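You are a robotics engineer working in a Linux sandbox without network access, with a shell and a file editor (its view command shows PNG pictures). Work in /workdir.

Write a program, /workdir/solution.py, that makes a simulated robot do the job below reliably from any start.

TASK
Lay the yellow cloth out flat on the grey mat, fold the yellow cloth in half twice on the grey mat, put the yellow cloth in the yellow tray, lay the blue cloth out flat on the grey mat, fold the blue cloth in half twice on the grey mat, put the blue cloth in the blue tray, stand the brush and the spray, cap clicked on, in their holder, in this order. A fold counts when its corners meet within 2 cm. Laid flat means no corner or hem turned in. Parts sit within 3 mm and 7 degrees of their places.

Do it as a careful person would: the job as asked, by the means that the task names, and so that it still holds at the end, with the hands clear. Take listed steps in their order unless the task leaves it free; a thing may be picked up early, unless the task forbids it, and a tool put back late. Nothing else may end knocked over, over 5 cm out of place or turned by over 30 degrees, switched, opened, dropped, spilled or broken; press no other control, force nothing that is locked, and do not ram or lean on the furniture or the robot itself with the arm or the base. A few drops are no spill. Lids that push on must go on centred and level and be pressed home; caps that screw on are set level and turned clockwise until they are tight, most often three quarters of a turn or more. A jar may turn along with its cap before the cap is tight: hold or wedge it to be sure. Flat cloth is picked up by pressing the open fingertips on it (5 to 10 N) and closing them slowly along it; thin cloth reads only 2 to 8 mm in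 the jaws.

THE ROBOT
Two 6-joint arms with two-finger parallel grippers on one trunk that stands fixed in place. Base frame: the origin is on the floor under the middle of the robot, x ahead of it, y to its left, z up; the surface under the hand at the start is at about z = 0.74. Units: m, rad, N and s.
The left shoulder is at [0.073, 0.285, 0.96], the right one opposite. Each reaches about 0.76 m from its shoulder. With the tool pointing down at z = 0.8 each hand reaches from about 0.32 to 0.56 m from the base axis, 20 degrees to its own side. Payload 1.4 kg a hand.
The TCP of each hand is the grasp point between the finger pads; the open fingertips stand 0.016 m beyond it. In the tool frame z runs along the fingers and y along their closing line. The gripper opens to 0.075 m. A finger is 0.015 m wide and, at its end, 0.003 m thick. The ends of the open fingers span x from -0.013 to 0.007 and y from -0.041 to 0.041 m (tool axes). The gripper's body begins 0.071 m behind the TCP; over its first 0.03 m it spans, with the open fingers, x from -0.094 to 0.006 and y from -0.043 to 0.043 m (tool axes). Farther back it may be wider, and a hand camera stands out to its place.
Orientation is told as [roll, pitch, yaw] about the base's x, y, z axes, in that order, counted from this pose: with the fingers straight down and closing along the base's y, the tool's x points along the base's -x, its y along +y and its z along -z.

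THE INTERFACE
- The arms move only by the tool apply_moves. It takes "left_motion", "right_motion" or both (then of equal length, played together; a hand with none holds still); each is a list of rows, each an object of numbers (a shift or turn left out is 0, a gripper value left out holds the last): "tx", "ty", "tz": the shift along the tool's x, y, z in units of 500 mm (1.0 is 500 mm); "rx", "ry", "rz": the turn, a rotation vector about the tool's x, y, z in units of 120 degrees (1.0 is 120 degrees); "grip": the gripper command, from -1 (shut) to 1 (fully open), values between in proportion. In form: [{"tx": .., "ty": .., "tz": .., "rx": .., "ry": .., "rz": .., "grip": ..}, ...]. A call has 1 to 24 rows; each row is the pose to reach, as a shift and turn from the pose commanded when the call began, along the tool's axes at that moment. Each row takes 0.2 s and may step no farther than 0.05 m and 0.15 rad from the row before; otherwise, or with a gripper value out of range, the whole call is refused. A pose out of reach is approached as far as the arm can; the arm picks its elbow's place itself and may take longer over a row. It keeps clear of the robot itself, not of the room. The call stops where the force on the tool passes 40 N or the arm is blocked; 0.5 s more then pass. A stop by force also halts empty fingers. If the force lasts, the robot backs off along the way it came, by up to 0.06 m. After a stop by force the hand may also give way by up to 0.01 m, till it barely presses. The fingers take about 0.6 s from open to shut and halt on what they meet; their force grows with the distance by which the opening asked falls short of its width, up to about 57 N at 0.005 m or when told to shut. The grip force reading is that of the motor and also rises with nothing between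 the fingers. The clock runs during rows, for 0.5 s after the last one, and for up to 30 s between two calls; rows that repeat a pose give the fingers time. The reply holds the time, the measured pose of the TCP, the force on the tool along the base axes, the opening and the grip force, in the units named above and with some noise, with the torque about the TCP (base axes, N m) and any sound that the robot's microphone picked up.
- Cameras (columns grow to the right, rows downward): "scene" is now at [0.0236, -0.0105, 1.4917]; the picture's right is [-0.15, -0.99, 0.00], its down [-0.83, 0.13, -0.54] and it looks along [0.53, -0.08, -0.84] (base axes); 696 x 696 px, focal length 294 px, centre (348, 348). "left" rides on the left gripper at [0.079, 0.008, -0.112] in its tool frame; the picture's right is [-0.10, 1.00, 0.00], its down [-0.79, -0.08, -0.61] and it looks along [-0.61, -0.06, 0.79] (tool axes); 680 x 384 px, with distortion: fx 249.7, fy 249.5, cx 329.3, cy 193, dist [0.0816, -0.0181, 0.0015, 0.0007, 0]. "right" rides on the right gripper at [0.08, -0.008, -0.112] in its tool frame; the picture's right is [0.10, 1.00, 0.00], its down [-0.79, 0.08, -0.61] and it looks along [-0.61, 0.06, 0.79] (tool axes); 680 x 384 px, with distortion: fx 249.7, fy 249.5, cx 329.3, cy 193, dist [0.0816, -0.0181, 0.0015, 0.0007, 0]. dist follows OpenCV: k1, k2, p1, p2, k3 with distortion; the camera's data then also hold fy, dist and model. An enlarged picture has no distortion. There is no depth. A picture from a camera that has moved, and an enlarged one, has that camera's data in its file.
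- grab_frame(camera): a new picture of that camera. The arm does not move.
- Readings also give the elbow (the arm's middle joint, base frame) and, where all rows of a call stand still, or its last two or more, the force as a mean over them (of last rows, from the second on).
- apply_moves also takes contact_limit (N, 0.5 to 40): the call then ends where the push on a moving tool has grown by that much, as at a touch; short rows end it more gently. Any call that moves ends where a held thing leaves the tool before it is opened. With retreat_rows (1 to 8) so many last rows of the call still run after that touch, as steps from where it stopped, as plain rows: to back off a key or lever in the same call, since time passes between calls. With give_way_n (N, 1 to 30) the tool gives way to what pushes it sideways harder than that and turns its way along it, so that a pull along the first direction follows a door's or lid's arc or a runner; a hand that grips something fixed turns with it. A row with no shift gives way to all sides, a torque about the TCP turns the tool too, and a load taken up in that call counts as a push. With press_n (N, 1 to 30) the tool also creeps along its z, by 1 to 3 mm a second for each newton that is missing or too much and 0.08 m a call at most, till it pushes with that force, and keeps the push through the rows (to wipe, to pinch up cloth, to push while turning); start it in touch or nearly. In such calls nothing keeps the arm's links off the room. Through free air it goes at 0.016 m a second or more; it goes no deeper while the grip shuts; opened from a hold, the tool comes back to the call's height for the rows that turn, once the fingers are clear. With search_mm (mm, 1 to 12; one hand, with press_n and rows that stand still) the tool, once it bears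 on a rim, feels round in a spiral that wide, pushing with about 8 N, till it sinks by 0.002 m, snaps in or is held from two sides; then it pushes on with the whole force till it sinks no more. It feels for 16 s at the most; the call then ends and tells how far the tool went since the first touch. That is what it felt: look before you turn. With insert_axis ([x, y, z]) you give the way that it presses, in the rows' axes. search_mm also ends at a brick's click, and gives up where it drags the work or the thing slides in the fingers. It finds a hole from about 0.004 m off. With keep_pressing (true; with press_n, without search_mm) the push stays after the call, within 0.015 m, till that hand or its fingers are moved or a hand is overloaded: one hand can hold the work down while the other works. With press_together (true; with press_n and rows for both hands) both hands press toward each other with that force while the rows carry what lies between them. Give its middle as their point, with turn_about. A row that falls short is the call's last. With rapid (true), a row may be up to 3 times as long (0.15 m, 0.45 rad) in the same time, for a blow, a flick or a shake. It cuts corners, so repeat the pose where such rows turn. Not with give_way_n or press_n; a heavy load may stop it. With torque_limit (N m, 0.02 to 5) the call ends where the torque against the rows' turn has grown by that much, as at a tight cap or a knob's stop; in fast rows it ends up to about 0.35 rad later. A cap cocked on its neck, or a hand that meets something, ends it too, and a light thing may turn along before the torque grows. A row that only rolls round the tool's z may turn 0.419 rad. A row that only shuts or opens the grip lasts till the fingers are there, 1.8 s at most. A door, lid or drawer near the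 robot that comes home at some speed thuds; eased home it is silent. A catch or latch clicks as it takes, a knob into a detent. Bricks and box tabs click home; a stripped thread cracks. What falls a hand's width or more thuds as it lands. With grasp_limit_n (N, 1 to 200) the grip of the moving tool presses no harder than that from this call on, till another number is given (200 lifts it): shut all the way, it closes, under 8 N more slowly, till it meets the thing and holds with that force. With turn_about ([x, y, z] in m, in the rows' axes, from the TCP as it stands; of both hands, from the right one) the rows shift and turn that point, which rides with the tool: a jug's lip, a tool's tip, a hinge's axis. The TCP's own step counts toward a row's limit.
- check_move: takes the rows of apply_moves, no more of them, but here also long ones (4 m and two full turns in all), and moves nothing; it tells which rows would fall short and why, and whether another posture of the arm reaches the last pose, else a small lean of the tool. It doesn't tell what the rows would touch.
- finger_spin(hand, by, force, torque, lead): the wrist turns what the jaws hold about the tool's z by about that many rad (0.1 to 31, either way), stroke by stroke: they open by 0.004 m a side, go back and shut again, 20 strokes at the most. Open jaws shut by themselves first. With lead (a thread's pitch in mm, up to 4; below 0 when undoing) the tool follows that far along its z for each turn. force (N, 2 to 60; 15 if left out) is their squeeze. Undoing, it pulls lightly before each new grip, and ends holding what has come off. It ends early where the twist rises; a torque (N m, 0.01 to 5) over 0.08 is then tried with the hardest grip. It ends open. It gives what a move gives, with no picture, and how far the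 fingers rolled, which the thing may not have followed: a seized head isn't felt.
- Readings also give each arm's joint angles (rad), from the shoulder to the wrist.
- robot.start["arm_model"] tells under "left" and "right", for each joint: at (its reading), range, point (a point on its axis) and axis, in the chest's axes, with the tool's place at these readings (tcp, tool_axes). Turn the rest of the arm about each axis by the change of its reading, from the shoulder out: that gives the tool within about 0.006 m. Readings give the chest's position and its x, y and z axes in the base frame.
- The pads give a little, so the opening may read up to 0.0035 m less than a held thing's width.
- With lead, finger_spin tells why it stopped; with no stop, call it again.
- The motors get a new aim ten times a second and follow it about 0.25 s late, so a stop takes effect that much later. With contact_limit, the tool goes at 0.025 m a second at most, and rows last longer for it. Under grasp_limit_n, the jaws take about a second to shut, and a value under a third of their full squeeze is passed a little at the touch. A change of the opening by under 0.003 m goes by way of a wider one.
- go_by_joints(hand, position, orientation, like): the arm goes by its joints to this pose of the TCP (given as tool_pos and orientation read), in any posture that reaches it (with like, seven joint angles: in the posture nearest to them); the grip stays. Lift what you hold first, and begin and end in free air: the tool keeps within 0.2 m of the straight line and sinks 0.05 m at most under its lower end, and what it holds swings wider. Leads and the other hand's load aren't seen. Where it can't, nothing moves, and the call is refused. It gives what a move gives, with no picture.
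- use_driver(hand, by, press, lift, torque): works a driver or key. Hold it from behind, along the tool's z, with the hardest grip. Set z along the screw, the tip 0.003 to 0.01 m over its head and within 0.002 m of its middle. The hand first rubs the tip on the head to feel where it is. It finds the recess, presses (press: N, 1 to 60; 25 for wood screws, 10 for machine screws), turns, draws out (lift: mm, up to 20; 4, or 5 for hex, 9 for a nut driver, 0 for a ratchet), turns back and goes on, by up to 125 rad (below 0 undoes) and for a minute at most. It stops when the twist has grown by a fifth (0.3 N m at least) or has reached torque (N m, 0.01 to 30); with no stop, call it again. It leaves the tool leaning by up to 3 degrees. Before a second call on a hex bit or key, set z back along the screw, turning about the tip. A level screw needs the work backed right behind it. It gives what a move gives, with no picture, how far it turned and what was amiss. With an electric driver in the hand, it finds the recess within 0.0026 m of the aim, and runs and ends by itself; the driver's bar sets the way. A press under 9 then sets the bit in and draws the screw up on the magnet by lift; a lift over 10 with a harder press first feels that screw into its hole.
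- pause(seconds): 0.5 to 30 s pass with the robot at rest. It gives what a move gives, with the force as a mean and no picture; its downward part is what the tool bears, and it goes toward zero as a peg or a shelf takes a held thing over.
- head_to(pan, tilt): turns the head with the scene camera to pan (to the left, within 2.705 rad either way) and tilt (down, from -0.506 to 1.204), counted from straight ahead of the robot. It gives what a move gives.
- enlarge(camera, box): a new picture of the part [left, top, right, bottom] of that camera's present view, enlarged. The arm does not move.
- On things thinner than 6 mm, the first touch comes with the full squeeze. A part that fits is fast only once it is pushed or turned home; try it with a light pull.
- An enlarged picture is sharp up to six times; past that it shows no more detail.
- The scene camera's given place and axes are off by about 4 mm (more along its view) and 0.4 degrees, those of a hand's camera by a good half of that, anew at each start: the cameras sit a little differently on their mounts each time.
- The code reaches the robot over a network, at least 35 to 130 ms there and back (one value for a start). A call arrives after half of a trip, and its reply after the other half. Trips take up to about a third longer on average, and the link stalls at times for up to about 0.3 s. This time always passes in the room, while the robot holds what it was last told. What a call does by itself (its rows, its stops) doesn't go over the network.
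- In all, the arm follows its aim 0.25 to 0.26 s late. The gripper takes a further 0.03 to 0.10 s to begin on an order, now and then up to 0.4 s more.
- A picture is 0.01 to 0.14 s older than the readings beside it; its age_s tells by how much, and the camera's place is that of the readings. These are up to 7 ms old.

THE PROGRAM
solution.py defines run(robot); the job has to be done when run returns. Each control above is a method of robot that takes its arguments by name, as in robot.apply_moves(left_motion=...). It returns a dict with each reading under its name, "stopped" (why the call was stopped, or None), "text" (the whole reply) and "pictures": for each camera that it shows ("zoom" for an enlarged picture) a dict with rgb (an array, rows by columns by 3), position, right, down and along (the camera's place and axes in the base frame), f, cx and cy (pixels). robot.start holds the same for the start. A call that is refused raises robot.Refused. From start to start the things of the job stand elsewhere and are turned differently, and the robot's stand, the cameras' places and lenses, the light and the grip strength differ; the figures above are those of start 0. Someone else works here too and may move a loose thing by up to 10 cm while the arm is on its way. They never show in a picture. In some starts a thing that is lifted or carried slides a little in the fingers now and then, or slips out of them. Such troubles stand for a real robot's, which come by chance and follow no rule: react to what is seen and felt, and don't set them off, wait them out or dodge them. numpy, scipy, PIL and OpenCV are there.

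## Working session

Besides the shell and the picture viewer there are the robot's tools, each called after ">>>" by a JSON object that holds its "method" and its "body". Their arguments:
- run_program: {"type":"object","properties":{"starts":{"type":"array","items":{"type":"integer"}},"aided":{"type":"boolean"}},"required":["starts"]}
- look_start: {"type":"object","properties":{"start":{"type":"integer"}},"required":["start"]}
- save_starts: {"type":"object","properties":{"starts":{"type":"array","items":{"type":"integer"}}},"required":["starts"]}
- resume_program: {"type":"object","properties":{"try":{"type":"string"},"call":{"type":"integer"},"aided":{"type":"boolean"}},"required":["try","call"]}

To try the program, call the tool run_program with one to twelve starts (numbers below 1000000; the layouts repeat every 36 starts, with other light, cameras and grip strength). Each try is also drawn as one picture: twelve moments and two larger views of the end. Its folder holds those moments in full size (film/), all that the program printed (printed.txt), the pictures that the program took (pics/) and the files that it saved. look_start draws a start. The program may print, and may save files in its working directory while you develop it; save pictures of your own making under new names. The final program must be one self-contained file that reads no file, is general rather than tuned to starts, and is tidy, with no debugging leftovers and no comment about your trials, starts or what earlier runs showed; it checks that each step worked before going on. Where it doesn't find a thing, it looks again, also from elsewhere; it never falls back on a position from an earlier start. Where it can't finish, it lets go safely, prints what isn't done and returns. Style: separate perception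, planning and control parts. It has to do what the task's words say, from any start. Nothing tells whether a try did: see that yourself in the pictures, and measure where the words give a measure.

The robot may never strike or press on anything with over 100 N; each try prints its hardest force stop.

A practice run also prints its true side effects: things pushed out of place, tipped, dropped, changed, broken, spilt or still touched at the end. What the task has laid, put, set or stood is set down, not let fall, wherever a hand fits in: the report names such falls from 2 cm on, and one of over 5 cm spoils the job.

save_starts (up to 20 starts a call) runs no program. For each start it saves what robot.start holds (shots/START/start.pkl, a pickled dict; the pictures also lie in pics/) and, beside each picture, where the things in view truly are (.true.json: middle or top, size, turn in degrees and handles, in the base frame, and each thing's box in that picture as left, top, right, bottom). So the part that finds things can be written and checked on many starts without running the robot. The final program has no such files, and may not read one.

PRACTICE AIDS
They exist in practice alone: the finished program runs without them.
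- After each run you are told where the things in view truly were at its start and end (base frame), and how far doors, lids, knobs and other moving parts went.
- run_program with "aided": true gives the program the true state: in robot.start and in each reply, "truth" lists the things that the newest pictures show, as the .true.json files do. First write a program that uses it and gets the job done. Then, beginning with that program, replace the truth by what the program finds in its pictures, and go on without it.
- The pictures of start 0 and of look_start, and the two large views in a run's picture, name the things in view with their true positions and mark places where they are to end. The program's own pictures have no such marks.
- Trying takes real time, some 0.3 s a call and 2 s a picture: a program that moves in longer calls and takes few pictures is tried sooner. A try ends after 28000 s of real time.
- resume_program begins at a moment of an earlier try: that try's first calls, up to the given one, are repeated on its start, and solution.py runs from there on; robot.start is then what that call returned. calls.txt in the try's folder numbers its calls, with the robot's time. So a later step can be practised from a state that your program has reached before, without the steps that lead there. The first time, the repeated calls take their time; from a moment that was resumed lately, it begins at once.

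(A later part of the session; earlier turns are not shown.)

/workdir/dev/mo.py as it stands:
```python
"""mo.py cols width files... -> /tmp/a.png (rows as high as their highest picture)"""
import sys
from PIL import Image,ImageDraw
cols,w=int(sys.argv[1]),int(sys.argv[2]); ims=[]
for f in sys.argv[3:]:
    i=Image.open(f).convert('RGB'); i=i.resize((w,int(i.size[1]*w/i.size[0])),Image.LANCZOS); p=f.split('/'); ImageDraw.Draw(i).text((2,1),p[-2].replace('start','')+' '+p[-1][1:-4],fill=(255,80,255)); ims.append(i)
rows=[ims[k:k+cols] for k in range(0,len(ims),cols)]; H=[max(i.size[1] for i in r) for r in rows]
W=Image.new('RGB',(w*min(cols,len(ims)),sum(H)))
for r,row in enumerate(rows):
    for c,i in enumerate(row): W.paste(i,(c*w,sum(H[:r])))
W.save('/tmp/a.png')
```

```bash
cd /workdir; cat src/80_clothjob.py src/90_job.py
```

```text
# ----------------------------------------------------------------------------
# The job: one cloth
# ----------------------------------------------------------------------------

LOOSE, FLAT, HALVED, QUARTERED, STOWED = range(5)


class ClothJob:
    """Lays one cloth flat, folds it twice and puts it into its tray, looking at it after every action."""

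    ACTIONS = 60
    STATES = ("is not laid flat", "is not folded", "is folded only once", "is not in its tray")
    GOOD_HEM, POOR_HEM = 0.4, -0.6
    BLUNT, TIP = 0.009, 0.025  # the most that is missing of a corner that arches, and of one whose tip alone is turned in
    MOST_TURNS = 3

    def __init__(self, motion, cameras, room, colour, side):
        self.cameras, self.room, self.colour, self.side, self.trays = cameras, room, colour, side, room.trays
        self.hands = ClothHands(motion, cameras, room, colour, self.undisturbed)
        self.overview = self.tray = self.cloth = self.quad = None
        self.empty = None  # a picture of the tray from before the cloth was put into it
        self.state = LOOSE
        self.spine = self.crease = None  # the directions in which the first and the second fold lie
        self.held = np.zeros(2)  # the direction of the edge last held, the longer the less it is worth holding again
        self.layings = []  # the ways in which the cloth has been laid down since it was last spread
        self.tried = Counter()  # remedies since it was last laid down
        self.fresh, self.drawn_corners = True, []
        self.free_hem = None  # the direction of the hem to hang it by, when it has been turned over or folded badly
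        self.turns, self.smoothings = 0, 0  # how often it has been turned over, and hung from lying spread since
        self.last = "heap"  #DEV

    def survey(self):
        return self.cameras.scene(self.room.mat.place([[-0.22, -0.2 * self.side], [0.26, 0.45 * self.side]]))

    def find_tray(self):
        self.overview = self.survey()
        if not (self.tray and tray_is_at(self.overview, self.colour, self.tray)):
            self.tray = find_tray(self.overview, self.colour) or self.cameras.glance(lambda view: find_tray(view, self.colour))
            if not self.tray:
                raise Failed(f"the {self.colour} tray was not found")
            self.room.things[self.colour + " tray"] = rim_balls(self.tray)
            self.trays[self.colour], self.empty = self.tray, None
            DBG(' TRAY', self.colour, self.room.mat.offset(self.tray.middle).round(3), np.degrees(self.tray.yaw).round())

    def tray_view(self):
        return self.cameras.scene(self.tray.middle, TRAY_HALF + 0.02)

    def look(self):
        self.find_tray()
        cloth = find_cloth(self.overview, self.colour, self.tray)
        if cloth is None and self.state != QUARTERED:
            cloth = self.cameras.glance(lambda view: find_cloth(view, self.colour, self.tray))
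        if cloth:
            cloth = find_cloth(self.cameras.scene(cloth.outline[::10], 0.02, 0.02), self.colour, self.tray) or cloth
        elif self.empty:
            cloth = find_stowed_cloth(self.empty, self.tray_view(), self.colour)
        self.cloth, self.quad = cloth, cloth and Quad(cloth)
        SEEN(self, self.last)  #DEV

    def undisturbed(self):
        now = self.survey()
        if has_moved(self.overview, now, self.colour): DBG(' DISTURBED'); SAVE('before', self.overview); SAVE('moved', now)  #DEV
        return not has_moved(self.overview, now, self.colour)

    def assess(self):
        """How far the job has got: a step on from before, as far as before, or back at the start."""
        cloth, quad = self.cloth, self.quad
        if self.state == QUARTERED and (cloth is None or is_stowed(cloth, self.tray)):
            return STOWED
        if cloth is None:
            raise Failed(f"the {self.colour} cloth was not found")
        if self.state >= HALVED and self.crease is not None and is_quartered(quad, self.spine, self.crease):
            return QUARTERED
        if self.state >= FLAT and self.spine is not None and is_halved(quad, self.spine):
            return HALVED
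        return FLAT if self.is_flat() and overhang(self.room.mat, cloth.outline) < 0.002 else LOOSE

    def corner_key(self, k):
        return tuple(self.quad.corners[k] > self.quad.middle)

    def bad_corners(self):
        """The corners that may be turned in, the worst first. One that stays a little blunt when wiped only arches."""
        gaps, blunt = self.quad.corner_gaps, self.BLUNT * (1 if self.turns < self.MOST_TURNS else 2)
        return [k for k in np.argsort(-gaps) if not self.cloth.tip(self.quad.corners[k])
                and not (gaps[k] < blunt and self.tried[plan_corner_wipe, self.corner_key(k)])]

    def is_flat(self):
        return has_full_size(self.cloth, self.quad) and not self.bad_corners()

    def remedy(self, key, most, planner, action, *arguments):
        """Plan and do something that leaves the cloth lying, at most so many times. Returns whether it was tried."""
        plan = self.tried[planner, key] < most and self.room.plan(planner, self.cloth, self.quad, *arguments)
        if plan:
            self.last = planner.__name__[5:]  #DEV
            self.tried[planner, key] += 1
            action(plan)
        return bool(plan)

    def shift(self):
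        return self.remedy(None, 4, plan_shift, self.hands.slide)

    def stretch(self):
        """Draw a pleat out, as long as that makes the cloth larger."""
        return self.remedy(round(self.cloth.area / 0.002), 1, plan_stretch, self.hands.slide)

    def mend_corner(self, k):
        """Pull a rumpled corner out, or wipe a tip open that is turned up; pull too where there is no way to wipe."""
        key = self.corner_key(k)
        pull, wipe = (key, 1, plan_corner_pull, self.hands.slide, k), (key, 1, plan_corner_wipe, self.hands.wipe, k)
        if self.quad.corner_gaps[k] > self.TIP and self.remedy(*pull) or self.remedy(*wipe):
            return True
        self.tried[plan_corner_wipe, key] += 1
        return self.tried[plan_corner_wipe, key] == 1 and self.remedy(*pull)

    def mend_corners(self, corners):
        return any(map(self.mend_corner, corners))

    def turn_over(self):
        """Lay the cloth on its other face, where a tip that is turned under can be wiped. Returns whether that is due."""
        bad = self.bad_corners()
        if not bad or self.tried["missed"] > 1 or self.smoothings < 2 and self.quad.corner_gaps[bad[0]] > self.TIP:
            return False
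        plans = (plan_hang(self.room, self.cloth, self.quad.hem((bad[0] + k) % 4, self.cloth), True) for k in (1, 2))
        _, plan = min(filter(None, plans), key=lambda option: option[0], default=(None, None))
        if plan and self.lay(plan, "turn"):
            self.free_hem, self.turns, self.smoothings = -plan.onward, self.turns + 1, 0
        return bool(plan)

    def lay(self, plan, how, held=(0.0, 0.0)):
        """Whether the hands have hung the cloth and laid it down by this plan."""
        done = self.hands.hang(plan)
        if done:
            self.laid(how, held)
        else:
            self.tried["missed"] += 1
        return done

    def laid(self, how, held=(0.0, 0.0)):
        self.last = how  #DEV
        self.fresh, self.free_hem = False, None
        self.layings.append(how)
        self.held = np.asarray(held)
        self.tried.clear()

    def hang(self, least, hems=None):
        """Hang the cloth by its likeliest hem, rather another than the last times. Returns whether one is good enough."""
        def repeats(hem):
            return max(0.0, norm(self.held) + 2 * self.held @ left_of(unit(hem.ends[0] - hem.ends[1]))) / 3

        best = None
        hems = hems or self.cloth.hems() + [self.quad.hem(k, self.cloth) for k in range(4) if self.cloth.area > SPREAD_AREA]
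        for score, hem in sorted(((hem.score - 0.6 * repeats(hem), hem) for hem in hems), key=lambda pair: -pair[0])[:6]:
            if score < least or self.tried["missed"] > 2 or best and -3 * score > best[0]:
                break
            cost, plan = plan_hang(self.room, self.cloth, hem) or (np.inf, None)
            DBG(' hem', hem.ends.round(3).tolist(), round(score, 2), round(cost, 2), plan and (plan.onward[0], plan.ramp))
            if plan and (best is None or cost - 3 * score < best[0]):
                best = cost - 3 * score, plan, hem
        if best:
            _, plan, hem = best
            if not self.lay(plan, "hang", plan.onward * (min(repeats(hem), 1.0) + 1)):
                self.held = 2 * left_of(unit(hem.ends[0] - hem.ends[1]))
        return bool(best)

    def unhook(self):
        """Lift the cloth off a tray that it lies on, so that it does not tow that along. Returns whether it had to."""
        trays = [tray for tray in self.trays.values() if contact(self.cloth, tray) is not None]
        plan = trays and self.layings[-1:] != ["unhook"] and plan_unhook(self.room, self.cloth, trays[0])
        if plan:
            self.layings.append("unhook")
            self.last = "unhook"  #DEV
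            DBG(' unhook', [p.place.round(3) for p in plan.pinches.values()], plan.onward.round(2))
            self.hands.drag(plan, 0.1)
        return bool(plan)

    def span(self):
        """Hang the cloth by two tips that lie far apart. Returns whether there was a way to."""
        pairs = [(norm(a.place - b.place) + 0.04 * (a.square + b.square), (a.place, b.place))
                 for a, b in itertools.combinations(self.cloth.corners, 2) if norm(a.place - b.place) > 0.17]
        plans = (plan_span(self.room, self.cloth, tips) for _, tips in sorted(pairs, key=lambda pair: -pair[0])[:4])
        plan = next(filter(None, plans), None)
        if plan:
            self.laid("span")
            self.hands.span(plan)
        return bool(plan)

    def drag(self, height):
        """Draw the cloth onto the mat by a corner. Returns whether there was a way to."""
        things = [balls[0, :2] for name, balls in self.room.things.items() if name in (BRUSH.name, SPRAY.name, CAP.name)]
        plan = plan_opening_drag(self.room, self.cloth, things, height, self.drawn_corners[-2:])
        if plan:
            (hand, pinch), = plan.pinches.items()
            DBG(' drag', height, hand, pinch.place.round(3), plan.way[-1][hand].tip.round(3), len(plan.way))
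            if self.hands.drag(plan):
                self.laid("drag")
                self.drawn_corners += [pinch.place, plan.way[-1][hand].tip[:2]]
            else:
                self.drawn_corners.append(pinch.place)
        return bool(plan)

    def smooth(self):
        """Do the next thing for a cloth that lies spread. Returns whether there is any."""
        self.layings.clear()
        beyond = overhang(self.room.mat, self.cloth.outline)
        astray = beyond > 0.03 or beyond > 0.002 and abs(skew_of(self.quad, self.room.mat)) > 0.3
        return (astray and (self.rehang(self.GOOD_HEM) or self.shift())
                or self.quad.lengths.min() < 0.243 and self.stretch()
                or self.quad.lengths.min() < 0.232 and self.smoothings < 3 and self.rehang(self.POOR_HEM)
                or self.mend_corners(self.bad_corners())
                or beyond >= 0.002 and self.is_flat() and self.shift()
                or self.turn_over()
                or self.rehang(self.POOR_HEM))

    def rehang(self, least):
        hung = self.hang(least)
        self.smoothings += hung
        return hung

    def untangle(self):
        """Do the next thing for a cloth that lies in a heap or in several layers. Returns whether there is any."""
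        wide = self.cloth.area > SPREAD_AREA
        if not wide and (self.unhook() or (self.fresh or norm(self.cloth.middle - self.room.mat.middle) > 0.17) and self.drag(DRAG_HEIGHT)):
            return True
        hangs = len(list(itertools.takewhile("hang".__eq__, reversed(self.layings))))
        others = [how for how in self.layings if how != "hang"]
        return (self.hang(self.POOR_HEM + 0.5 * hangs - 2.0 * wide - 0.4 * (self.layings[-1:] == ["span"]))
                or others[-1:] != ["span"] and self.span()
                or self.drag(LIFT_HEIGHT) or self.drag(DRAG_HEIGHT) or self.span() or self.hang(-np.inf))

    def unfold(self):
        """Hang a cloth that has been turned over, or folded badly once, by its free hem. Returns whether it has one."""
        if self.free_hem is None:
            return False
        k = self.quad.facing(self.free_hem)
        return (self.layings[-1:] == ["turn"] and self.mend_corners([j for j in self.bad_corners() if (j - k) % 4 < 2])
                or self.hang(-np.inf, [self.quad.hem(k, self.cloth)]))

    def flatten(self):
        if not (self.unfold() or is_spread(self.cloth, self.quad) and self.smooth() or self.untangle()):
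            raise Failed(f"the hands have no way to the {self.colour} cloth")
        self.spine = self.crease = None

    def halve(self):
        plan = self.room.plan(plan_first_fold, self.cloth, self.quad, self.side)
        if not plan:
            return self.flatten()
        DBG(' fold1', np.degrees(heading(plan.onward)).round(), {h: (p.place.round(3).tolist(), round(float(p.lean), 1)) for h, p in plan.pinches.items()})
        if self.hands.fold(plan):
            self.laid("fold", 3 * plan.onward)
            self.last = "fold1"  #DEV
            self.spine, self.free_hem = plan.onward, -plan.onward

    def quarter(self):
        k = self.quad.facing(self.spine)
        spine, hem = self.quad.midpoints[[k, k - 2]]
        plan = self.room.plan(plan_second_fold, spine, hem, self.tray)
        if not plan:
            return self.flatten()
        DBG(' fold2', np.degrees(heading(plan.onward)).round(), 'spine', spine.round(3), {h: (p.place.round(3).tolist(), round(float(p.lean), 1)) for h, p in plan.pinches.items()})
        if self.hands.fold(plan, "left" if hem[1] > spine[1] else "right"):
            self.laid("fold", 3 * plan.onward)
            self.last = "fold2"  #DEV
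            self.spine, self.crease = left_of(plan.onward) * np.sign(spine[1] - hem[1]), plan.onward

    def stow(self):
        k = int(np.argmax(self.quad.corners @ (self.spine + self.crease)))
        inward = self.quad.inward(k)
        corner = self.cloth.outline[(self.cloth.outline @ inward).argmin()]
        plan = self.room.plan(plan_stow, corner, inward, self.tray)
        if not plan:
            return self.flatten()
        self.last = "stowed"  #DEV
        self.empty = self.tray_view()
        SAVE('empty', self.empty)
        self.hands.drag(plan, 0.1, 0.003)

    def do(self):
        for _ in range(self.ACTIONS):
            self.look()
            self.state = self.assess()
            DBG('STATE', self.state)
            if self.state == STOWED:
                return
            DEV_HOOK(self)  #DEV
            (self.flatten, self.halve, self.quarter, self.stow)[self.state]()
        raise Failed(f"the {self.colour} cloth {self.STATES[self.state]}")

# ----------------------------------------------------------------------------
# The whole job
# ----------------------------------------------------------------------------

STEPS = ("lay flat, fold twice and stow the yellow cloth", "lay flat, fold twice and stow the blue cloth",
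         "stand the brush in the holder", "click the cap on the spray", "stand the spray in the holder")


def do_steps(motion, cameras, room):
    """Work through the steps, yielding after each."""
    items = ItemJob(motion, cameras, room)
    cloths = [ClothJob(motion, cameras, room, colour, side) for colour, side in (("yellow", 1), ("blue", -1))]
    for cloth in cloths:
        cloth.find_tray()
    for cloth in cloths:
        items.look()
        yield cloth.do()
    yield items.stand_in_holder(BRUSH)
    yield items.put_cap_on()
    for kind in (SPRAY, BRUSH):
        items.stand_in_holder(kind)
    yield items.put_cap_on()


def run(robot):
    motion = Motion(robot)
    cameras, room, done = Cameras(motion), None, 0
    try:
        room = Room(motion.arms, set_up(motion, cameras))
        for _ in do_steps(motion, cameras, room):
            print("Done:", STEPS[done])
            done += 1
    except (Failed, robot.Refused) as reason:
        if room:
            Hands(motion, cameras, room).stand_down()
        print(f"Stopped: {reason}.\nNot done:", "; ".join(STEPS[done:]))
```

```bash
cd /workdir; cat src/50_control.py; cat dev/e28.py dev/e27.py
```

```text
# ----------------------------------------------------------------------------
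# Control: moves, cameras and touches
# ----------------------------------------------------------------------------

ROW_TIME, MAX_ROWS = 0.2, 24
FREE_GRIP = 200.0  # the grasp limit that is none


def grip_value(opening):
    return float(np.clip(2 * opening / FULL_OPENING - 1, -1, 1))


class Motion:
    """Moves the hands between true poses, keeping track of what is commanded."""

    def __init__(self, robot):
        self.robot = robot
        self.reply = robot.start
        self.arms = {hand: Arm(hand) for hand in HANDS}
        self.command = {hand: self.reading(hand) for hand in HANDS}
        self.adrift = dict.fromkeys(HANDS, False)
        self.snaps = 0  # how many have been heard
        self.opening = {hand: FULL_OPENING if self.width(hand) > 0.07 else self.width(hand) for hand in HANDS}

    def call(self, name, **arguments):
        reply = getattr(self.robot, name)(**arguments)
        if "left_tool_pos" in reply:
            self.reply = reply
        self.snaps += bool(re.search("heard:.*(snap|click)", reply["text"]))
        return reply

    def reading(self, hand):
        turn = Rotation.from_euler("xyz", self.reply[hand + "_orientation"]).as_matrix()
        return Pose(np.array(self.reply[hand + "_tool_pos"], float), turn @ POINTING_DOWN)

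    def pose(self, hand):
        return self.arms[hand].true_pose(self.reading(hand))

    def width(self, hand):
        return self.reply[hand + "_gripper_width"]

    def squeeze(self, hand):
        return self.reply[hand + "_gripper_force"]

    def force(self, hand):
        return np.array(self.reply[hand + "_force"], float)

    def _rows(self, hand, steps):
        start, rows = self.command[hand], []
        for pose, opening in steps:
            shift = start.R.T @ (pose.p - start.p) / 0.5
            turn = rot_vector(start.R.T @ pose.R) / np.radians(120)
            values = map(float, (*shift, *turn, grip_value(opening)))
            rows.append(dict(zip(("tx", "ty", "tz", "rx", "ry", "rz", "grip"), values)))
        return rows

    def _short_rows(self, rows, scale):
        """The rows cut up so that none steps too far, each with the number of the row that it came from."""
        last, result = self.command, []
        for number, row in enumerate(rows):
            poses = {hand: self.arms[hand].within_reach(pose) for hand, (pose, _) in row.items()}
            count = 1 + int(max(max(norm(pose.p - last[hand].p) / 0.049, norm(rot_vector(last[hand].R.T @ pose.R)) / 0.147)
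                                for hand, pose in poses.items()) / scale)
            result += [(number, {hand: (last[hand].towards(pose, (k + 1) / count), row[hand][1]) for hand, pose in poses.items()})
                       for k in range(count)]
            last = poses
        return result

    def play(self, steps, persist=False, **options):
        """Run rows of (commanded pose, opening) per hand. Returns why they ended early, or None.

        With persist they go on after a row that falls short or in which the jaws come up empty.
        """
        rows = [{hand: way[min(k, len(way) - 1)] for hand, way in steps.items()} for k in range(max(map(len, steps.values())))]
        while rows:
            short = self._short_rows(rows, 3 if options.get("rapid") else 1)
            numbers, part = zip(*short[:MAX_ROWS])
            reply = self.call("apply_moves", **{hand + "_motion": self._rows(hand, [row[hand] for row in part])
                                                for hand in steps}, **options)
            cut = reply["stopped"] or " ".join(f"{key} {reply[key]}" for key in reply if "out of reach" in key)
            row = re.search(r"row (\d+)", cut)
            done = int(np.clip(int(row.group(1)), 1, len(part))) if row else len(part)
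            for hand in steps:
                self.command[hand], self.opening[hand] = part[done - 1][hand]
            for hand in HANDS:
                if reply["stopped"] or f"{hand} hand" in cut:
                    self.command[hand] = self.reading(hand)
                    self.adrift[hand] |= not reply["stopped"]
            if cut and not (persist and ("out of reach" in cut or "left the tool" in cut)):
                return cut
            rows = rows[numbers[done - 1] + 1:] if cut else [row for _, row in short[MAX_ROWS:]]
        return None

    def resume_command(self, hand):
        """In free air, command the pose anew if a row has fallen short or the hand is far from it."""
        if self.adrift[hand] or norm(self.lead(hand).p) > 0.025:
            command = self.command[hand]
            angles = Rotation.from_matrix(command.R @ POINTING_DOWN).as_euler("xyz")
            try:
                self.call("go_by_joints", hand=hand, position=command.p.tolist(), orientation=angles.tolist(),
                          like=list(self.reply[hand + "_joint angles"]))
                self.adrift[hand] = False
            except self.robot.Refused:
                pass

    def steps(self, ways, speed, openings=None, leads=None):
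        """Rows through the true poses in ways, all hands passing theirs together."""
        rows = {hand: [] for hand in ways}
        last, passed = dict(self.command), {hand: self.reading(hand) for hand in ways}
        for poses in zip(*ways.values()):
            aims = {hand: self.arms[hand].reading_for(pose) for hand, pose in zip(ways, poses)}
            goal = {hand: aim.led(leads[hand]) if leads else self.arms[hand].overcoming(passed[hand], aim)
                    for hand, aim in aims.items()}
            passed = aims
            count = max(max(norm(goal[hand].p - last[hand].p) / (speed * ROW_TIME),
                            norm(rot_vector(last[hand].R.T @ goal[hand].R)) / 0.14) for hand in ways)
            count = max(1, int(np.ceil(count)))
            for hand in ways:
                opening = (openings or {}).get(hand, self.opening[hand])
                rows[hand] += [(last[hand].towards(goal[hand], (k + 1) / count), opening) for k in range(count)]
            last.update(goal)
        return rows

    def move(self, ways, speed=0.22, openings=None, leads=None, **options):
        return self.play(self.steps(ways, speed, openings, leads), **options)

    def travel(self, ways, openings=None, **options):
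        """Go through these true poses in free air, turning the joints evenly."""
        rows = {hand: [] for hand in ways}
        last = {hand: self.arms[hand].joints(self.command[hand]) for hand in ways}
        for poses in zip(*ways.values()):
            goal = {hand: self.arms[hand].joints(self.arms[hand].reading_for(pose)) for hand, pose in zip(ways, poses)}
            for count in itertools.count(1):
                part = {hand: [self.arms[hand].chain(q)[0] for q in np.linspace(last[hand], goal[hand], count + 1)]
                        for hand in ways}
                if all(norm(b.p - a.p) < 0.06 and norm(rot_vector(a.R.T @ b.R)) < 0.24
                       for way in part.values() for a, b in zip(way, way[1:])):
                    break
            for hand in ways:
                rows[hand] += [(pose, (openings or {}).get(hand, self.opening[hand])) for pose in part[hand][1:]]
            last = goal
        for hand, way in rows.items():
            (end, opening), before = way.pop(), way[-1][0] if way else self.command[hand]
            way += [(before.towards(end, share), opening) for share in (0.55, 0.85, 1.0, 1.0)]
        return self.play(rows, rapid=True, **options)

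    def lead(self, hand):
        """How far the command is ahead of the reading."""
        command, reading = self.command[hand], self.reading(hand)
        return Pose(command.p - reading.p, command.R @ reading.R.T)

    def press(self, poses, force):
        """From just above, press down at these true poses. Returns the leads that keep the push."""
        lags = {hand: self.lead(hand) for hand in poses}
        leads = {hand: lags[hand].led(self.arms[hand].give(pose, -force * UP)) for hand, pose in poses.items()}
        rows = self.steps({hand: [pose] for hand, pose in poses.items()}, 0.1, leads=lags)
        for hand, pose in poses.items():
            touch, opening = rows[hand][-1]
            push = self.arms[hand].reading_for(pose).led(leads[hand])
            rows[hand] += [(touch, opening), (push, opening)]
        self.play(rows)
        return leads

    def settle(self, goals, reach=0.0015, turn=0.006, tries=4):
        """Push the commands on until the hands, which trail them, stand at these true poses."""
        goals = {hand: self.arms[hand].reading_for(pose) for hand, pose in goals.items()}
        for _ in range(tries):
            steps = {}
            for hand, goal in goals.items():
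                arm, now = self.arms[hand], self.reading(hand)
                if norm(goal.tip - now.tip) > reach or norm(rot_vector(goal.R @ now.R.T)) > turn:
                    q, aimed = arm.joints(now), arm.joints(self.command[hand])
                    error = np.clip(arm.joints(goal) - q, -0.03, 0.03)
                    lead = np.sign(error) * np.clip(np.sign(error) * (aimed - q), 0.6 * arm.LAG, 3 * arm.LAG)
                    aim = arm.chain(np.where(abs(error) > min(0.0012, reach), q + error + lead, aimed))[0]
                    steps[hand] = [(aim, self.opening[hand])]
            if not steps:
                return None
            cut = self.play(steps)
            if cut:
                return cut
        return None

    def grip(self, openings, rows=1, **options):
        """Take the jaws to these openings evenly, with the hands standing still."""
        return self.play({hand: [(self.command[hand], self.opening[hand] + (goal - self.opening[hand]) * (k + 1) / rows)
                                 for k in range(rows)] for hand, goal in openings.items()}, **options)


class Cameras:
    """Takes pictures and gives them their cameras' true poses."""

    def __init__(self, motion):
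        self.motion = motion
        self.correction = Pose(np.zeros(3), np.eye(3))
        self.wide, self.head = {}, None

    def _take(self, camera, name, **arguments):
        reply = self.motion.call(name, camera=camera, **arguments)
        view = View(next(iter(reply["pictures"].values())))
        if camera == "scene":
            view.pose = Pose(view.told.p + self.correction.p, self.correction.R @ view.told.R)
        else:
            view.pose = self.motion.arms[camera].true_camera(self.motion.reading(camera), view.told)
        return view

    def whole(self, camera):
        self.wide[camera] = self._take(camera, "grab_frame")
        return self.wide[camera]

    def enlarged(self, camera, box):
        return self._take(camera, "enlarge", box=[int(round(v)) for v in box])

    def scene(self, places, border=0.0, height=0.0):
        """An enlarged scene picture that holds these places on the table."""
        wide = self.wide["scene"]
        corners = [at(place + border * corner, z) for place in np.atleast_2d(places)
                   for corner in SQUARE for z in (0.0, height)]
        pixels = wide.project(corners)
        size = len(wide.rgb)
        half = float(np.clip(np.ptp(pixels, axis=0).max() / 2, size / 12, size / 2))
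        middle = np.clip((pixels.min(0) + pixels.max(0)) / 2, half, size - half)
        return self.enlarged("scene", [*(middle - half), *(middle + half)])

    def glance(self, find):
        """Turn the head this way and that until find(view) gives something, and turn it back."""
        pan, tilt = self.head
        for more_pan, more_tilt in ((0.0, 0.0), (0.4, -0.1), (-0.4, -0.1)):
            self.motion.call("head_to", pan=pan + more_pan, tilt=tilt + more_tilt)
            found = find(self.enlarged("scene", [140, 140, 556, 556]))
            if found:
                break
        self.motion.call("head_to", pan=pan, tilt=tilt)
        return found

    def close_up(self, hand, points):
        """An enlarged picture from a hand that holds these points."""
        wide = self.whole(hand)
        pixels, size = wide.project(points), np.array(wide.rgb.shape[1::-1])
        half = size / 2 * np.clip((np.ptp(pixels, axis=0) / size).max(), 0.25, 0.7)
        middle = np.clip((pixels.min(0) + pixels.max(0)) / 2, half, size - half)
        return self.enlarged(hand, [*(middle - half), *(middle + half)])


def by_hand(way):
    """A list of poses per hand, from a list of steps that each give every hand's pose."""
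    return {hand: [step[hand] for step in way] for hand in way[0]}


class Hands:
    """Takes the hands between their parking places and the work."""

    def __init__(self, motion, cameras, room):
        self.motion, self.cameras, self.room = motion, cameras, room

    def approach(self, poses, openings=None):
        """Whether the hands got from their parking places to these poses."""
        via = self.room.way_in(poses)
        if via is None: DBG(' APPROACH no way')  #DEV
        if via is None or self.motion.travel(by_hand(via + [poses]), openings, persist=True):
            return False
        for hand in poses:
            self.motion.resume_command(hand)
        if any(norm(self.motion.pose(hand).tip - pose.tip) > 0.02 for hand, pose in poses.items()): DBG(' APPROACH off', [((self.motion.pose(hand).tip - pose.tip) * 1e3).round() for hand, pose in poses.items()])  #DEV
        return all(norm(self.motion.pose(hand).tip - pose.tip) < 0.035 for hand, pose in poses.items())

    def park(self, hands, rise=0.0):
        motion, poses = self.motion, {hand: self.motion.pose(hand) for hand in hands}
        if rise:
            poses = {hand: self.room.raised(hand, pose, rise * UP) or pose.moved(rise * UP) for hand, pose in poses.items()}
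            motion.move(by_hand([poses]), speed=0.15, persist=True)
        parked, via = {hand: parking_pose(hand) for hand in hands}, self.room.way_in(poses)
        if via is None and len(hands) > 1:
            for hand in sorted(hands, key=lambda hand: poses[hand].p[0]):
                self.park([hand])
            return
        motion.travel(by_hand((via or []) + [parked]), persist=True)
        for hand in hands:
            motion.resume_command(hand)

    def stand_down(self):
        """Set down whatever a hand still holds, and park both."""
        for hand in HANDS:
            if self.motion.opening[hand] == 0:
                pose = self.motion.pose(hand)
                if self.motion.width(hand) > 0.0005:
                    self.motion.move({hand: [pose.moved((TABLE + 0.01 - pose.tip[2]) * UP)]}, speed=0.05, contact_limit=6)
                self.motion.grip({hand: PINCH_OPENING})
            if norm(self.motion.pose(hand).p - parking_pose(hand).p) > 0.03:
                self.park([hand], 0.06)

V = dict(opening=0.074, force=7.0)
BOX = (170, 20, 510, 212)
def fold(self, plan, hem_hand=None):
    P = {h: replace(p, opening=V['opening']) for h, p in plan.pinches.items()}; m = self.motion
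    if not self.reach(P): return False
    ims = []
    leads = self.land({h: p.pose(0.001) for h, p in P.items()}, V['force'])
    ims.append(ZOOM(self, hem_hand, 'landed', BOX))
    self.stroke(P, leads, 0.001, np.linspace(1, 0.6, 7)[1:]); DBG(STATE(m, P))
    ims.append(ZOOM(self, hem_hand, '0.6', BOX))
    self.stroke(P, leads, 0.001, np.linspace(0.6, 0.3, 6)[1:]); DBG(STATE(m, P))
    ims.append(ZOOM(self, hem_hand, '0.3', BOX))
    up = {h: p.pose(0.014) for h, p in P.items()}
    m.move(by_hand([up]), speed=0.1, persist=True)
    ims.append(ZOOM(self, hem_hand, 'up', BOX))
    m.grip(dict.fromkeys(P, 0.0)); self.squeeze(P); DBG(STATE(m, P))
    ims.append(ZOOM(self, hem_hand, 'closed', BOX))
    self.carry([{h: p.pose(0.055) for h, p in P.items()}], 0.11)
    ims.append(ZOOM(self, hem_hand, 'lifted', BOX))
    SHEET('steps', ims, 3)
    return True
ClothHands.fold = fold
def DEV_HOOK(job): pass
def run(robot):
    try:
        m, c, room = RESUMED(robot)
        job = ClothJob(m, c, room, 'yellow', 1); job.look(); job.spine = along(np.radians(60)); job.state = HALVED
        job.quarter()
    except Exception:
        import traceback; DBG(traceback.format_exc())
LIMIT = 700
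ORDER = {27: 'items yellow blue', 18: 'items blue yellow', 11: 'items blue yellow', 28: 'items yellow blue', 31: 'items blue yellow', 5: 'blue yellow items', 35: 'blue yellow items', 13: 'blue yellow items'}
def CORNER(job, p, inward, label):
    H = job.hands; h = 'right' if job.side < 0 or label == 'open' else 'left'
    for hh, turn in itertools.product((h, 'left' if h == 'right' else 'right'), (0, -0.5, 0.5, -1.0, 1.0)):
        yaw = heading(inward) + turn
        hold = reachable_hold(job.room, hh, at(p + 0.02 * inward, 0.075), yaw, 0.35 * along(yaw))
        if hold and job.room.way_in({hh: hold.pose()}) is not None and H.approach({hh: hold.pose()}, {hh: 0.075}):
            SAVE('corner', ZOOM(H, hh, label, (130, 0, 550, 237), (760, 430))); H.park([hh]); break
def DEV_HOOK(job):
    t = job.hands.motion.reply['time_s']
    if t > LIMIT - 60 * (job.state == LOOSE): raise Failed('time')
def run(robot):
    try:
        no = int(_os.getcwd().split('start')[-1].split('_')[0]); order = ORDER.get(no % 36, 'yellow blue items')
        m, c, room = RESUMED(robot); DBG(order); PHOTOS['after'] = True
        jobs = {cc: ClothJob(m, c, room, cc, s) for cc, s in (('yellow', 1), ('blue', -1))}
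        for j in jobs.values(): j.find_tray()
        items = ItemJob(m, c, room); items.ATTEMPTS = 4
        for what in order.split():
            try:
                if m.reply['time_s'] > LIMIT - 130: break
                if what == 'items':
                    for step in (lambda: items.stand_in_holder(BRUSH), items.put_cap_on, lambda: items.stand_in_holder(SPRAY)):
                        try: step(); DBG('STEP OK', NOW(m))
                        except Failed as e: DBG('FAILED', e)
                else:
                    j = jobs[what]; items.look(); j.do(); DBG('DONE', what, NOW(m))
                    way = unit(max((turned(cc, j.tray.yaw) for cc in SQUARE), key=lambda w: w @ (j.tray.middle - room.mat.place([-0.1, 0]))))
                    CORNER(j, j.tray.middle - 0.075 * way, way, 'stowed')
            except Failed as e: DBG('FAILED', e)
            except Exception:
                import traceback; DBG(traceback.format_exc()); Hands(m, c, room).stand_down()
    except Exception:
        import traceback; DBG(traceback.format_exc())
```

```bash
cd /workdir; cat dev/heaps.py; cat dev/e30.py; cat dev/dbg.py; python3 dev/heaps.py b; ls runs/056_start9 runs/057_start9 | head -50
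```

```text
import sys,pickle,json,glob; sys.path.insert(0,'/workdir/dev')
from S import *
ims=[]
for n in range(36):
    s=pickle.load(open(f'/workdir/shots/{n}/start.pkl','rb')); v=View(s['pictures']['scene']); v.pose=v.told
    T={t['name']:t for t in (lambda j: j if isinstance(j,list) else j['things'])(json.load(open(glob.glob(f'/workdir/shots/{n}/**/*scene*.true.json',recursive=True)[0])))}
    mat=np.array(T['grey mat']['top'][:2]); side=1 if sys.argv[1]=='y' else -1
    g=Grid(mat+[-0.02,side*0.3],0.18,0.36/174); im=v.sample(v.rgb,g.points(0.01))[:174,:174].copy(); cv2.putText(im,str(n),(2,170),0,0.5,(255,0,0),2); ims.append(im)
cv2.imwrite('/tmp/a.png',np.vstack([np.hstack(ims[k:k+9]) for k in range(0,36,9)])[...,::-1])
def DEV_HOOK(job): pass
def run(robot):
    try:
        m, c, room = RESUMED(robot)
        job = ClothJob(m, c, room, 'blue', -1); items = ItemJob(m, c, room); items.look(); job.look(); H = job.hands
        p = job.tray.middle + [-0.088, -0.07]; ims = []
        hold = reachable_hold(room, 'left', at([0.50, -0.05], 0.06), -1.4, 0.65 * along(-1.4)); H.approach({'left': hold.pose()}, {'left': 0.075})
        def shot(label):
            v = c.close_up('left', [at(p + 0.09 * k, zz) for k in SQUARE for zz in (0, 0.1)]); im = cv2.resize(v.rgb[::-1, ::-1], (520, 294), interpolation=cv2.INTER_AREA)
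            im = np.clip(im.astype(np.float32) ** 0.8 * 3.3, 0, 255).astype(np.uint8); cv2.putText(im, label, (3, 20), 0, 0.6, (255, 0, 255), 2); ims.append(im)
        plan = plan_unhook(room, job.cloth, job.tray); P = plan.pinches['right']; DBG(P, p)
        shot('before'); H.reach(plan.pinches); H.pinch(plan.pinches); shot('pinched')
        for z in (0.03, 0.06, 0.09, 0.12, 0.15, 0.19, 0.24):
            H.carry([{'right': reachable_hold(room, 'right', at(P.place, z), P.yaw).pose()}], 0.1); shot(str(z))
        SHEET('steps', ims, 3)
    except Exception:
        import traceback; DBG(traceback.format_exc())

import pickle as _pk, time as _time, os as _os
np.set_printoptions(precision=4, suppress=True, linewidth=200)
_T0 = _time.time()
def DBG(*a):
    with open('log.txt', 'a') as f: print(*a, file=f)
_N = [0]
def SAVE(name, obj):
    _N[0] += 1
    if isinstance(obj, np.ndarray):
        cv2.imwrite(f'd{_N[0]:03d}_{name}.jpg', obj[..., ::-1] if obj.ndim == 3 else obj, [1, 92])
    else:
        d = {k: ((v.p, v.R) if isinstance(v, Pose) else v) for k, v in obj.__dict__.items()}
        _pk.dump(d, open(f'd{_N[0]:03d}_{name}.pk', 'wb'))
def LOAD(f):
    v = View.__new__(View); d = _pk.load(open(f, 'rb'))
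    v.__dict__.update({k: (Pose(*x) if isinstance(x, tuple) else x) for k, x in d.items()}); return v
_call = Motion.call
_CALLS = [0]
def _logged(self, name, **k):
    t0 = self.reply['time_s']; r = _call(self, name, **k); _CALLS[0] += 1
    n = len(k.get('left_motion', k.get('right_motion', [])))
    with open('texts.txt', 'a') as f: print(f'#{_CALLS[0]} {name} rows={n} dt={r.get("time_s", t0) - t0:.1f}', ' | '.join(l for l in r['text'].split('\n') if not any(w in l for w in ('elbow', 'chest', 'torque:', 'head pan', 'orientation'))) if name == 'apply_moves' else '', file=f)
    cut = r.get('stopped') or next((key + ' ' + str(r[key]) for key in r if 'out of reach' in key), None)
    extra = [l for l in r['text'].split('\n') if ('sound' in l or 'leant' in l or 'heard' in l)]
    if cut or extra: DBG('   !', _CALLS[0], name, cut, extra)
    if 'truth' in r: self.truth = {**getattr(self, 'truth', {}), **{t['name']: t for t in r['truth']}}
    return r
Motion.call = _logged
def NOW(m): return f"[#{_CALLS[0]} t={m.reply['time_s']} real={_time.time()-_T0:.0f}]"
def DRAW(cloth, marks=(), scale=2):
    im = cv2.resize(cloth.top, None, fx=scale, fy=scale, interpolation=cv2.INTER_CUBIC)
    P = lambda p: tuple(int(v) for v in np.round((cloth.grid.pixel(p) + 0.5) * scale - 0.5))
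    for c in cloth.corners:
        col = (255, 0, 0) if c.quality > 0.3 else (255, 255, 255)
        cv2.circle(im, P(c.place), 4, col, 1)
        cv2.putText(im, f'{c.quality:.2f}', P(c.place + 0.012 * c.inward), 0, 0.5, col, 1)
    for p in marks: cv2.drawMarker(im, P(p), (255, 0, 255), 1, 12, 2)
    cv2.putText(im, f'A={cloth.area*1e4:.0f}', (2, im.shape[0] - 5), 0, 0.6, (0, 255, 0), 1)
    n = max(im.shape[:2] + (330 * scale,)); out = np.zeros((n, n, 3), np.uint8); out[:im.shape[0], :im.shape[1]] = im
    return out
def STATE(m, hs=('right',)):
    def tipz(h): p = m.pose(h); return round(((p.tip[2] - TABLE) - 0.005 * abs(p.R[2, 0])) * 1e3, 1)
    return ' | '.join(f"{h[0]} {m.pose(h).tip[:2].round(3)} z={tipz(h)} tilt={np.degrees(m.pose(h).R[2,1]):.1f} w={m.width(h)*1e3:.1f} g={m.reply[h+'_gripper_force']:.0f} F={m.force(h).round(0)}" for h in hs) + f" t={m.reply['time_s']} #{_CALLS[0]}"
_NAMES = {'brush': 'dust brush', 'spray': 'screen spray', 'cap': 'spray cap'}
def TRUTH(hand, b):
    T = getattr(hand.motion, 'truth', {}); t = T.get(_NAMES[b.kind.name])
    if not t or 'grey mat' not in T: return (b.foot - [0, 0, TABLE]).round(4).tolist()
    c = np.array(t['centre']) + np.r_[hand.room.mat.middle - T['grey mat']['top'][:2], 0]
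    return f"err{((b.foot + b.axis * t['size'][2] / 2 - c) * 1e3).round(1).tolist()} tilt{t.get('tilt')}"
def SIGHT(hand, view, body, seen, tag='sight'):
    im = view.rgb.copy()
    for b, col in ((body, (0, 255, 0)), (seen, (255, 0, 255))):
        for p in view.project(silhouette(b.kind, b.foot, b.axis, view.pose.p)) if b else (): cv2.circle(im, tuple(np.round(np.clip(p, -9, 999)).astype(int).tolist()), 2, col, -1)
    SAVE(f'{tag}_{body.kind.name}', im); SAVE(f'{tag}_{body.kind.name}', view)
    DBG(' ', tag, body.kind.name, 'expected', TRUTH(hand, body), 'seen', seen and (((seen.foot - body.foot) * 1e3).round(1).tolist(), TRUTH(hand, seen), round(float(likeness(view, item_mask(view, body.kind.colour), body.kind, seen.foot, seen.axis)), 2)))

PHOTOS = {'keep': (), 'air': False}
def SNAP(hands, hs, label):
    if label not in PHOTOS['keep']: return
    ims = []
    for h in hs:
        im = cv2.resize(hands.cameras.enlarged(h, [235, 75, 435, 188]).rgb, (400, 226), interpolation=cv2.INTER_AREA); im = np.clip(im.astype(np.float32) ** 0.8 * 3.3, 0, 255).astype(np.uint8)
        cv2.putText(im, f'{h[0]} {label} w={hands.motion.width(h)*1e3:.1f}', (3, 216), 0, 0.55, (255, 0, 255), 2); ims.append(im)
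    SAVE('snap_' + label, np.vstack(ims))
def AIR(hands):
    if PHOTOS['air']: SAVE('air', hands.cameras.scene([hands.motion.pose(h).tip[:2] for h in HANDS], 0.05, 0.10).rgb)
def SEEN(job, name):
    cl, q = job.cloth, job.quad
    if cl is None: DBG('SEEN', name, None); return
    SAVE(name, cl.view); SAVE(name, DRAW(cl, q.corners))
    tips = [round(max((c.square for c in cl.corners if norm(c.place - k) < 0.016), default=0.0), 1) for k in q.corners]
    DBG('SEEN', job.colour, name, f'd{_N[0]:03d} A={cl.area*1e4:.0f} len', (q.lengths * 1e3).round().astype(int).tolist(), 'cgap', (q.corner_gaps * 1e3).round().astype(int).tolist(), 'hgap', int(q.hem_gaps.max() * 1e3), 'tips', tips, 'over', round(overhang(job.room.mat, cl.outline) * 1e3), NOW(job.hands.motion))
def RESUMED(robot):
    """Motion, cameras and room at a resumed moment, with the start's calibration cached."""
    no = int(_os.getcwd().split('start')[-1].split('_')[0]); m = Motion(robot); c = Cameras(m); f = f'/workdir/cal/{no}.pk'
    if m.reply['time_s'] > 1:
        for h in HANDS: m.adrift[h] = True; m.resume_command(h)
    if _os.path.exists(f) and m.reply['time_s'] > 1:
        d = _pk.load(open(f, 'rb')); c.head = d['head']; c.correction = Pose(*d['corr']); mat = Square(*d['mat'])
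        for h in HANDS: m.arms[h].errors = d[h]
        m.move({h: [parking_pose(h)] for h in HANDS})
        m.call('head_to', pan=c.head[0], tilt=c.head[1]); c.whole('scene')
    else:
        mat = set_up(m, c); d = dict(head=c.head, corr=(c.correction.p, c.correction.R), mat=(mat.middle, mat.yaw), **{h: m.arms[h].errors for h in HANDS})
        _pk.dump(d, open('cal.pk', 'wb'))
    DBG(_os.getcwd(), mat, NOW(m))
    return m, c, Room(m.arms, mat)
def FILM(hands, label, hs=HANDS, box=(170, 0, 510, 192)):
    ims = []
    for h in hs:
        im = cv2.resize(hands.cameras.enlarged(h, box).rgb, (510, 288), interpolation=cv2.INTER_AREA); im = np.clip(im.astype(np.float32) ** 0.8 * 3.3, 0, 255).astype(np.uint8)[::-1, ::-1].copy()
        cv2.putText(im, f'{h[0]} {label} z={(hands.motion.pose(h).tip[2]-TABLE)*1e3:.0f} w={hands.motion.width(h)*1e3:.1f}', (3, 280), 0, 0.6, (255, 0, 255), 2); ims.append(im)
    SAVE('film_' + label, np.vstack(ims))
def ZOOM(H, h, label, box=(215, 60, 455, 196), size=(420, 238)):
    im = cv2.resize(H.cameras.enlarged(h, box).rgb, size, interpolation=cv2.INTER_AREA); im = np.clip(im.astype(np.float32) ** 0.8 * 3.3, 0, 255).astype(np.uint8)[::-1, ::-1].copy()
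    cv2.putText(im, f'{h[0]} {label} z={(H.motion.pose(h).tip[2]-TABLE)*1e3:.0f} w={H.motion.width(h)*1e3:.1f}', (3, size[1] - 8), 0, 0.55, (255, 0, 255), 2); return im
def SHEET(name, ims, cols=4):
    ims = ims + [ims[0] * 0] * (-len(ims) % cols); SAVE(name, np.vstack([np.hstack(ims[k:k + cols]) for k in range(0, len(ims), cols)]))
def AFTER_DOWN(hand, held, find_place):
    if not PHOTOS.get('after'): return
    h = hand.look_at_held(held); T = getattr(hand.motion, 'truth', {})
    if held.kind is CAP and 'spray cap' in T and 'screen spray' in T: DBG('   TRUE cap-spray', ((np.array(T['spray cap']['centre']) - T['screen spray']['centre']) * 1e3).round(1), T['spray cap'].get('tilt'), T['screen spray'].get('tilt'))

def ARCH(H, h):
    v = H.cameras.enlarged(h, (170, 20, 510, 212)); SAVE('arch', v); SAVE('arch', v.rgb[::-1, ::-1].copy()); DBG(' arch', STATE(H.motion, HANDS))
runs/056_start9:
cal.pk
calls.txt
d001_items.pk
d002_heap.pk
d003_heap.jpg
d004_zoom.jpg
d005_peek.jpg
d006_peek.jpg
d007_peek.jpg
film
film.png
log.txt
pics
printed.txt
solution.py
texts.txt

runs/057_start9:
calls.txt
d001_items.pk
d002_heap.pk
d003_heap.jpg
d004_steps.jpg
film
film.png
log.txt
pics
printed.txt
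solution.py
texts.txt
```

View /tmp/a.png

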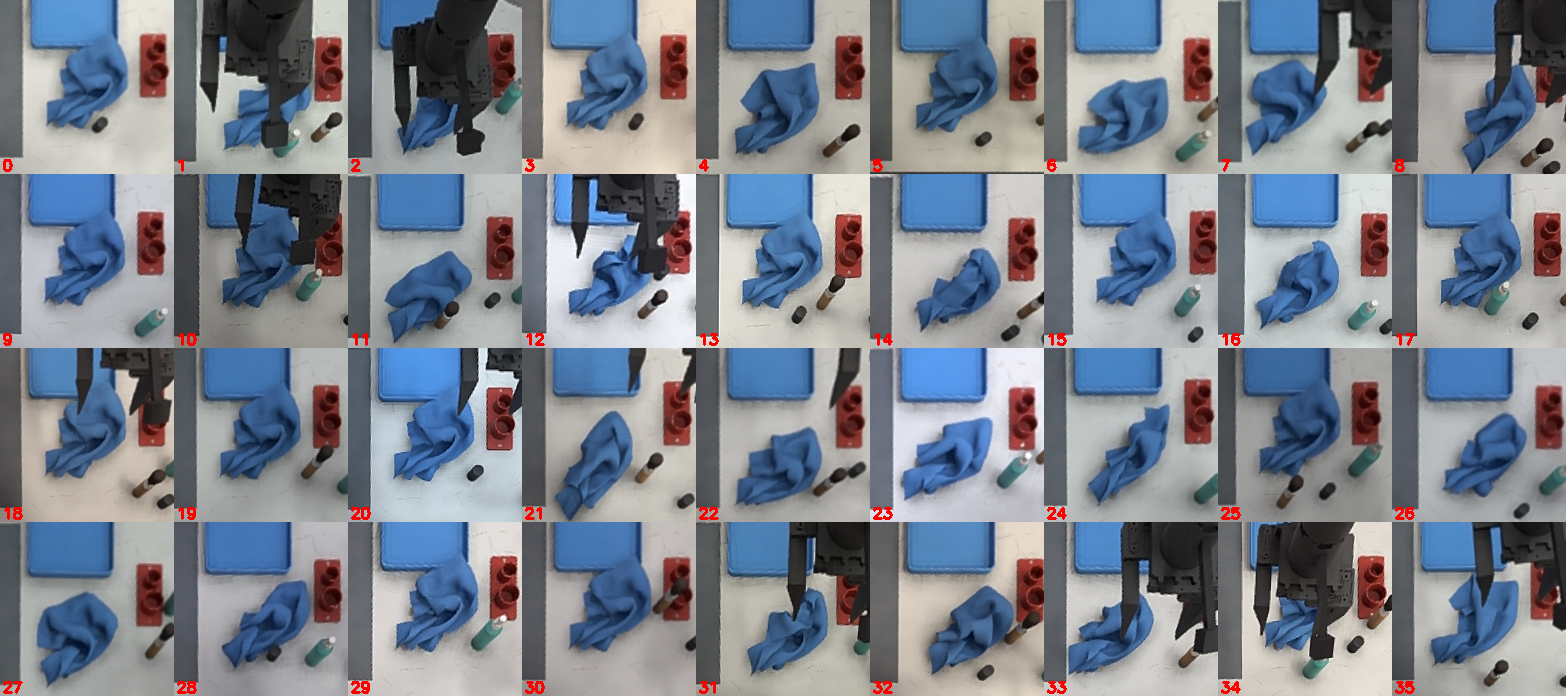

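```bash
cd /workdir; python3 dev/mo.py 4 390 runs/056_start9/d004_zoom.jpg runs/056_start9/d005_peek.jpg runs/056_start9/d006_peek.jpg runs/056_start9/d007_peek.jpg; cp /tmp/a.png /tmp/b.png; cat runs/057_start9/log.txt; python3 dev/mo.py 1 1200 runs/057_start9/d004_steps.jpg
```

```text
/workdir/runs/057_start9 Square(middle=array([0.4866, 0.0603]), yaw=0.0) [#5 t=46.1 real=17]
look {'brush': [0.3229, -0.4502, 0.0], 'spray': [0.3271, -0.3625, 0.0], 'cap': [0.4518, -0.4566, 0.0]} [#6 t=46.1 real=18]
 TRAY blue [ 0.139 -0.272] -1.0
SEEN blue heap d003 A=179 len [92, 120, 180, 191] cgap [12, 7, 2, 24] hgap 19 tips [0.0, 0.0, 0.0, 0.0] over 216 [#8 t=46.1 real=20]
Pinch(place=array([ 0.5073, -0.2602]), yaw=np.float64(0.08330990293096018), lean=np.float64(0.09999999999999987), opening=0.05, anchor=0.0, roll=0.0) [ 0.5379 -0.2822]
 landed 7.0 r [ 0.509 -0.26 ] z=0.7 tilt=-0.3 w=50.0 g=0 F=[-3. -0.  6.] t=57.3 #17 miss [[1.3, 0.3]]
 closed r [ 0.508 -0.262] z=0.9 tilt=-0.8 w=7.9 g=20 F=[ 0. -0.  5.] t=59.9 #18
 squeezed r [ 0.508 -0.262] z=0.9 tilt=-0.8 w=7.9 g=21 F=[ 0. -0.  6.] t=60.6 #19
 carried r [ 0.508 -0.261] z=30.4 tilt=0.2 w=7.7 g=19 F=[-12.  -0.   0.] t=62.3 #22
 carried r [ 0.504 -0.259] z=53.4 tilt=-0.0 w=7.7 g=19 F=[-7. -2. -2.] t=63.4 #25
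 carried r [ 0.506 -0.261] z=84.3 tilt=0.1 w=7.7 g=20 F=[-8. -1. -3.] t=64.6 #28
 carried r [ 0.507 -0.26 ] z=114.7 tilt=0.2 w=7.7 g=19 F=[ 8. -0. -1.] t=65.7 #31
 carried r [ 0.506 -0.26 ] z=144.6 tilt=0.1 w=7.7 g=19 F=[-2. -1. -3.] t=66.8 #34
 carried r [ 0.506 -0.262] z=184.2 tilt=0.0 w=7.4 g=19 F=[9. 1. 1.] t=67.9 #37
 carried r [ 0.503 -0.26 ] z=230.1 tilt=0.3 w=7.4 g=19 F=[-7.  0. -6.] t=69.2 #40
```

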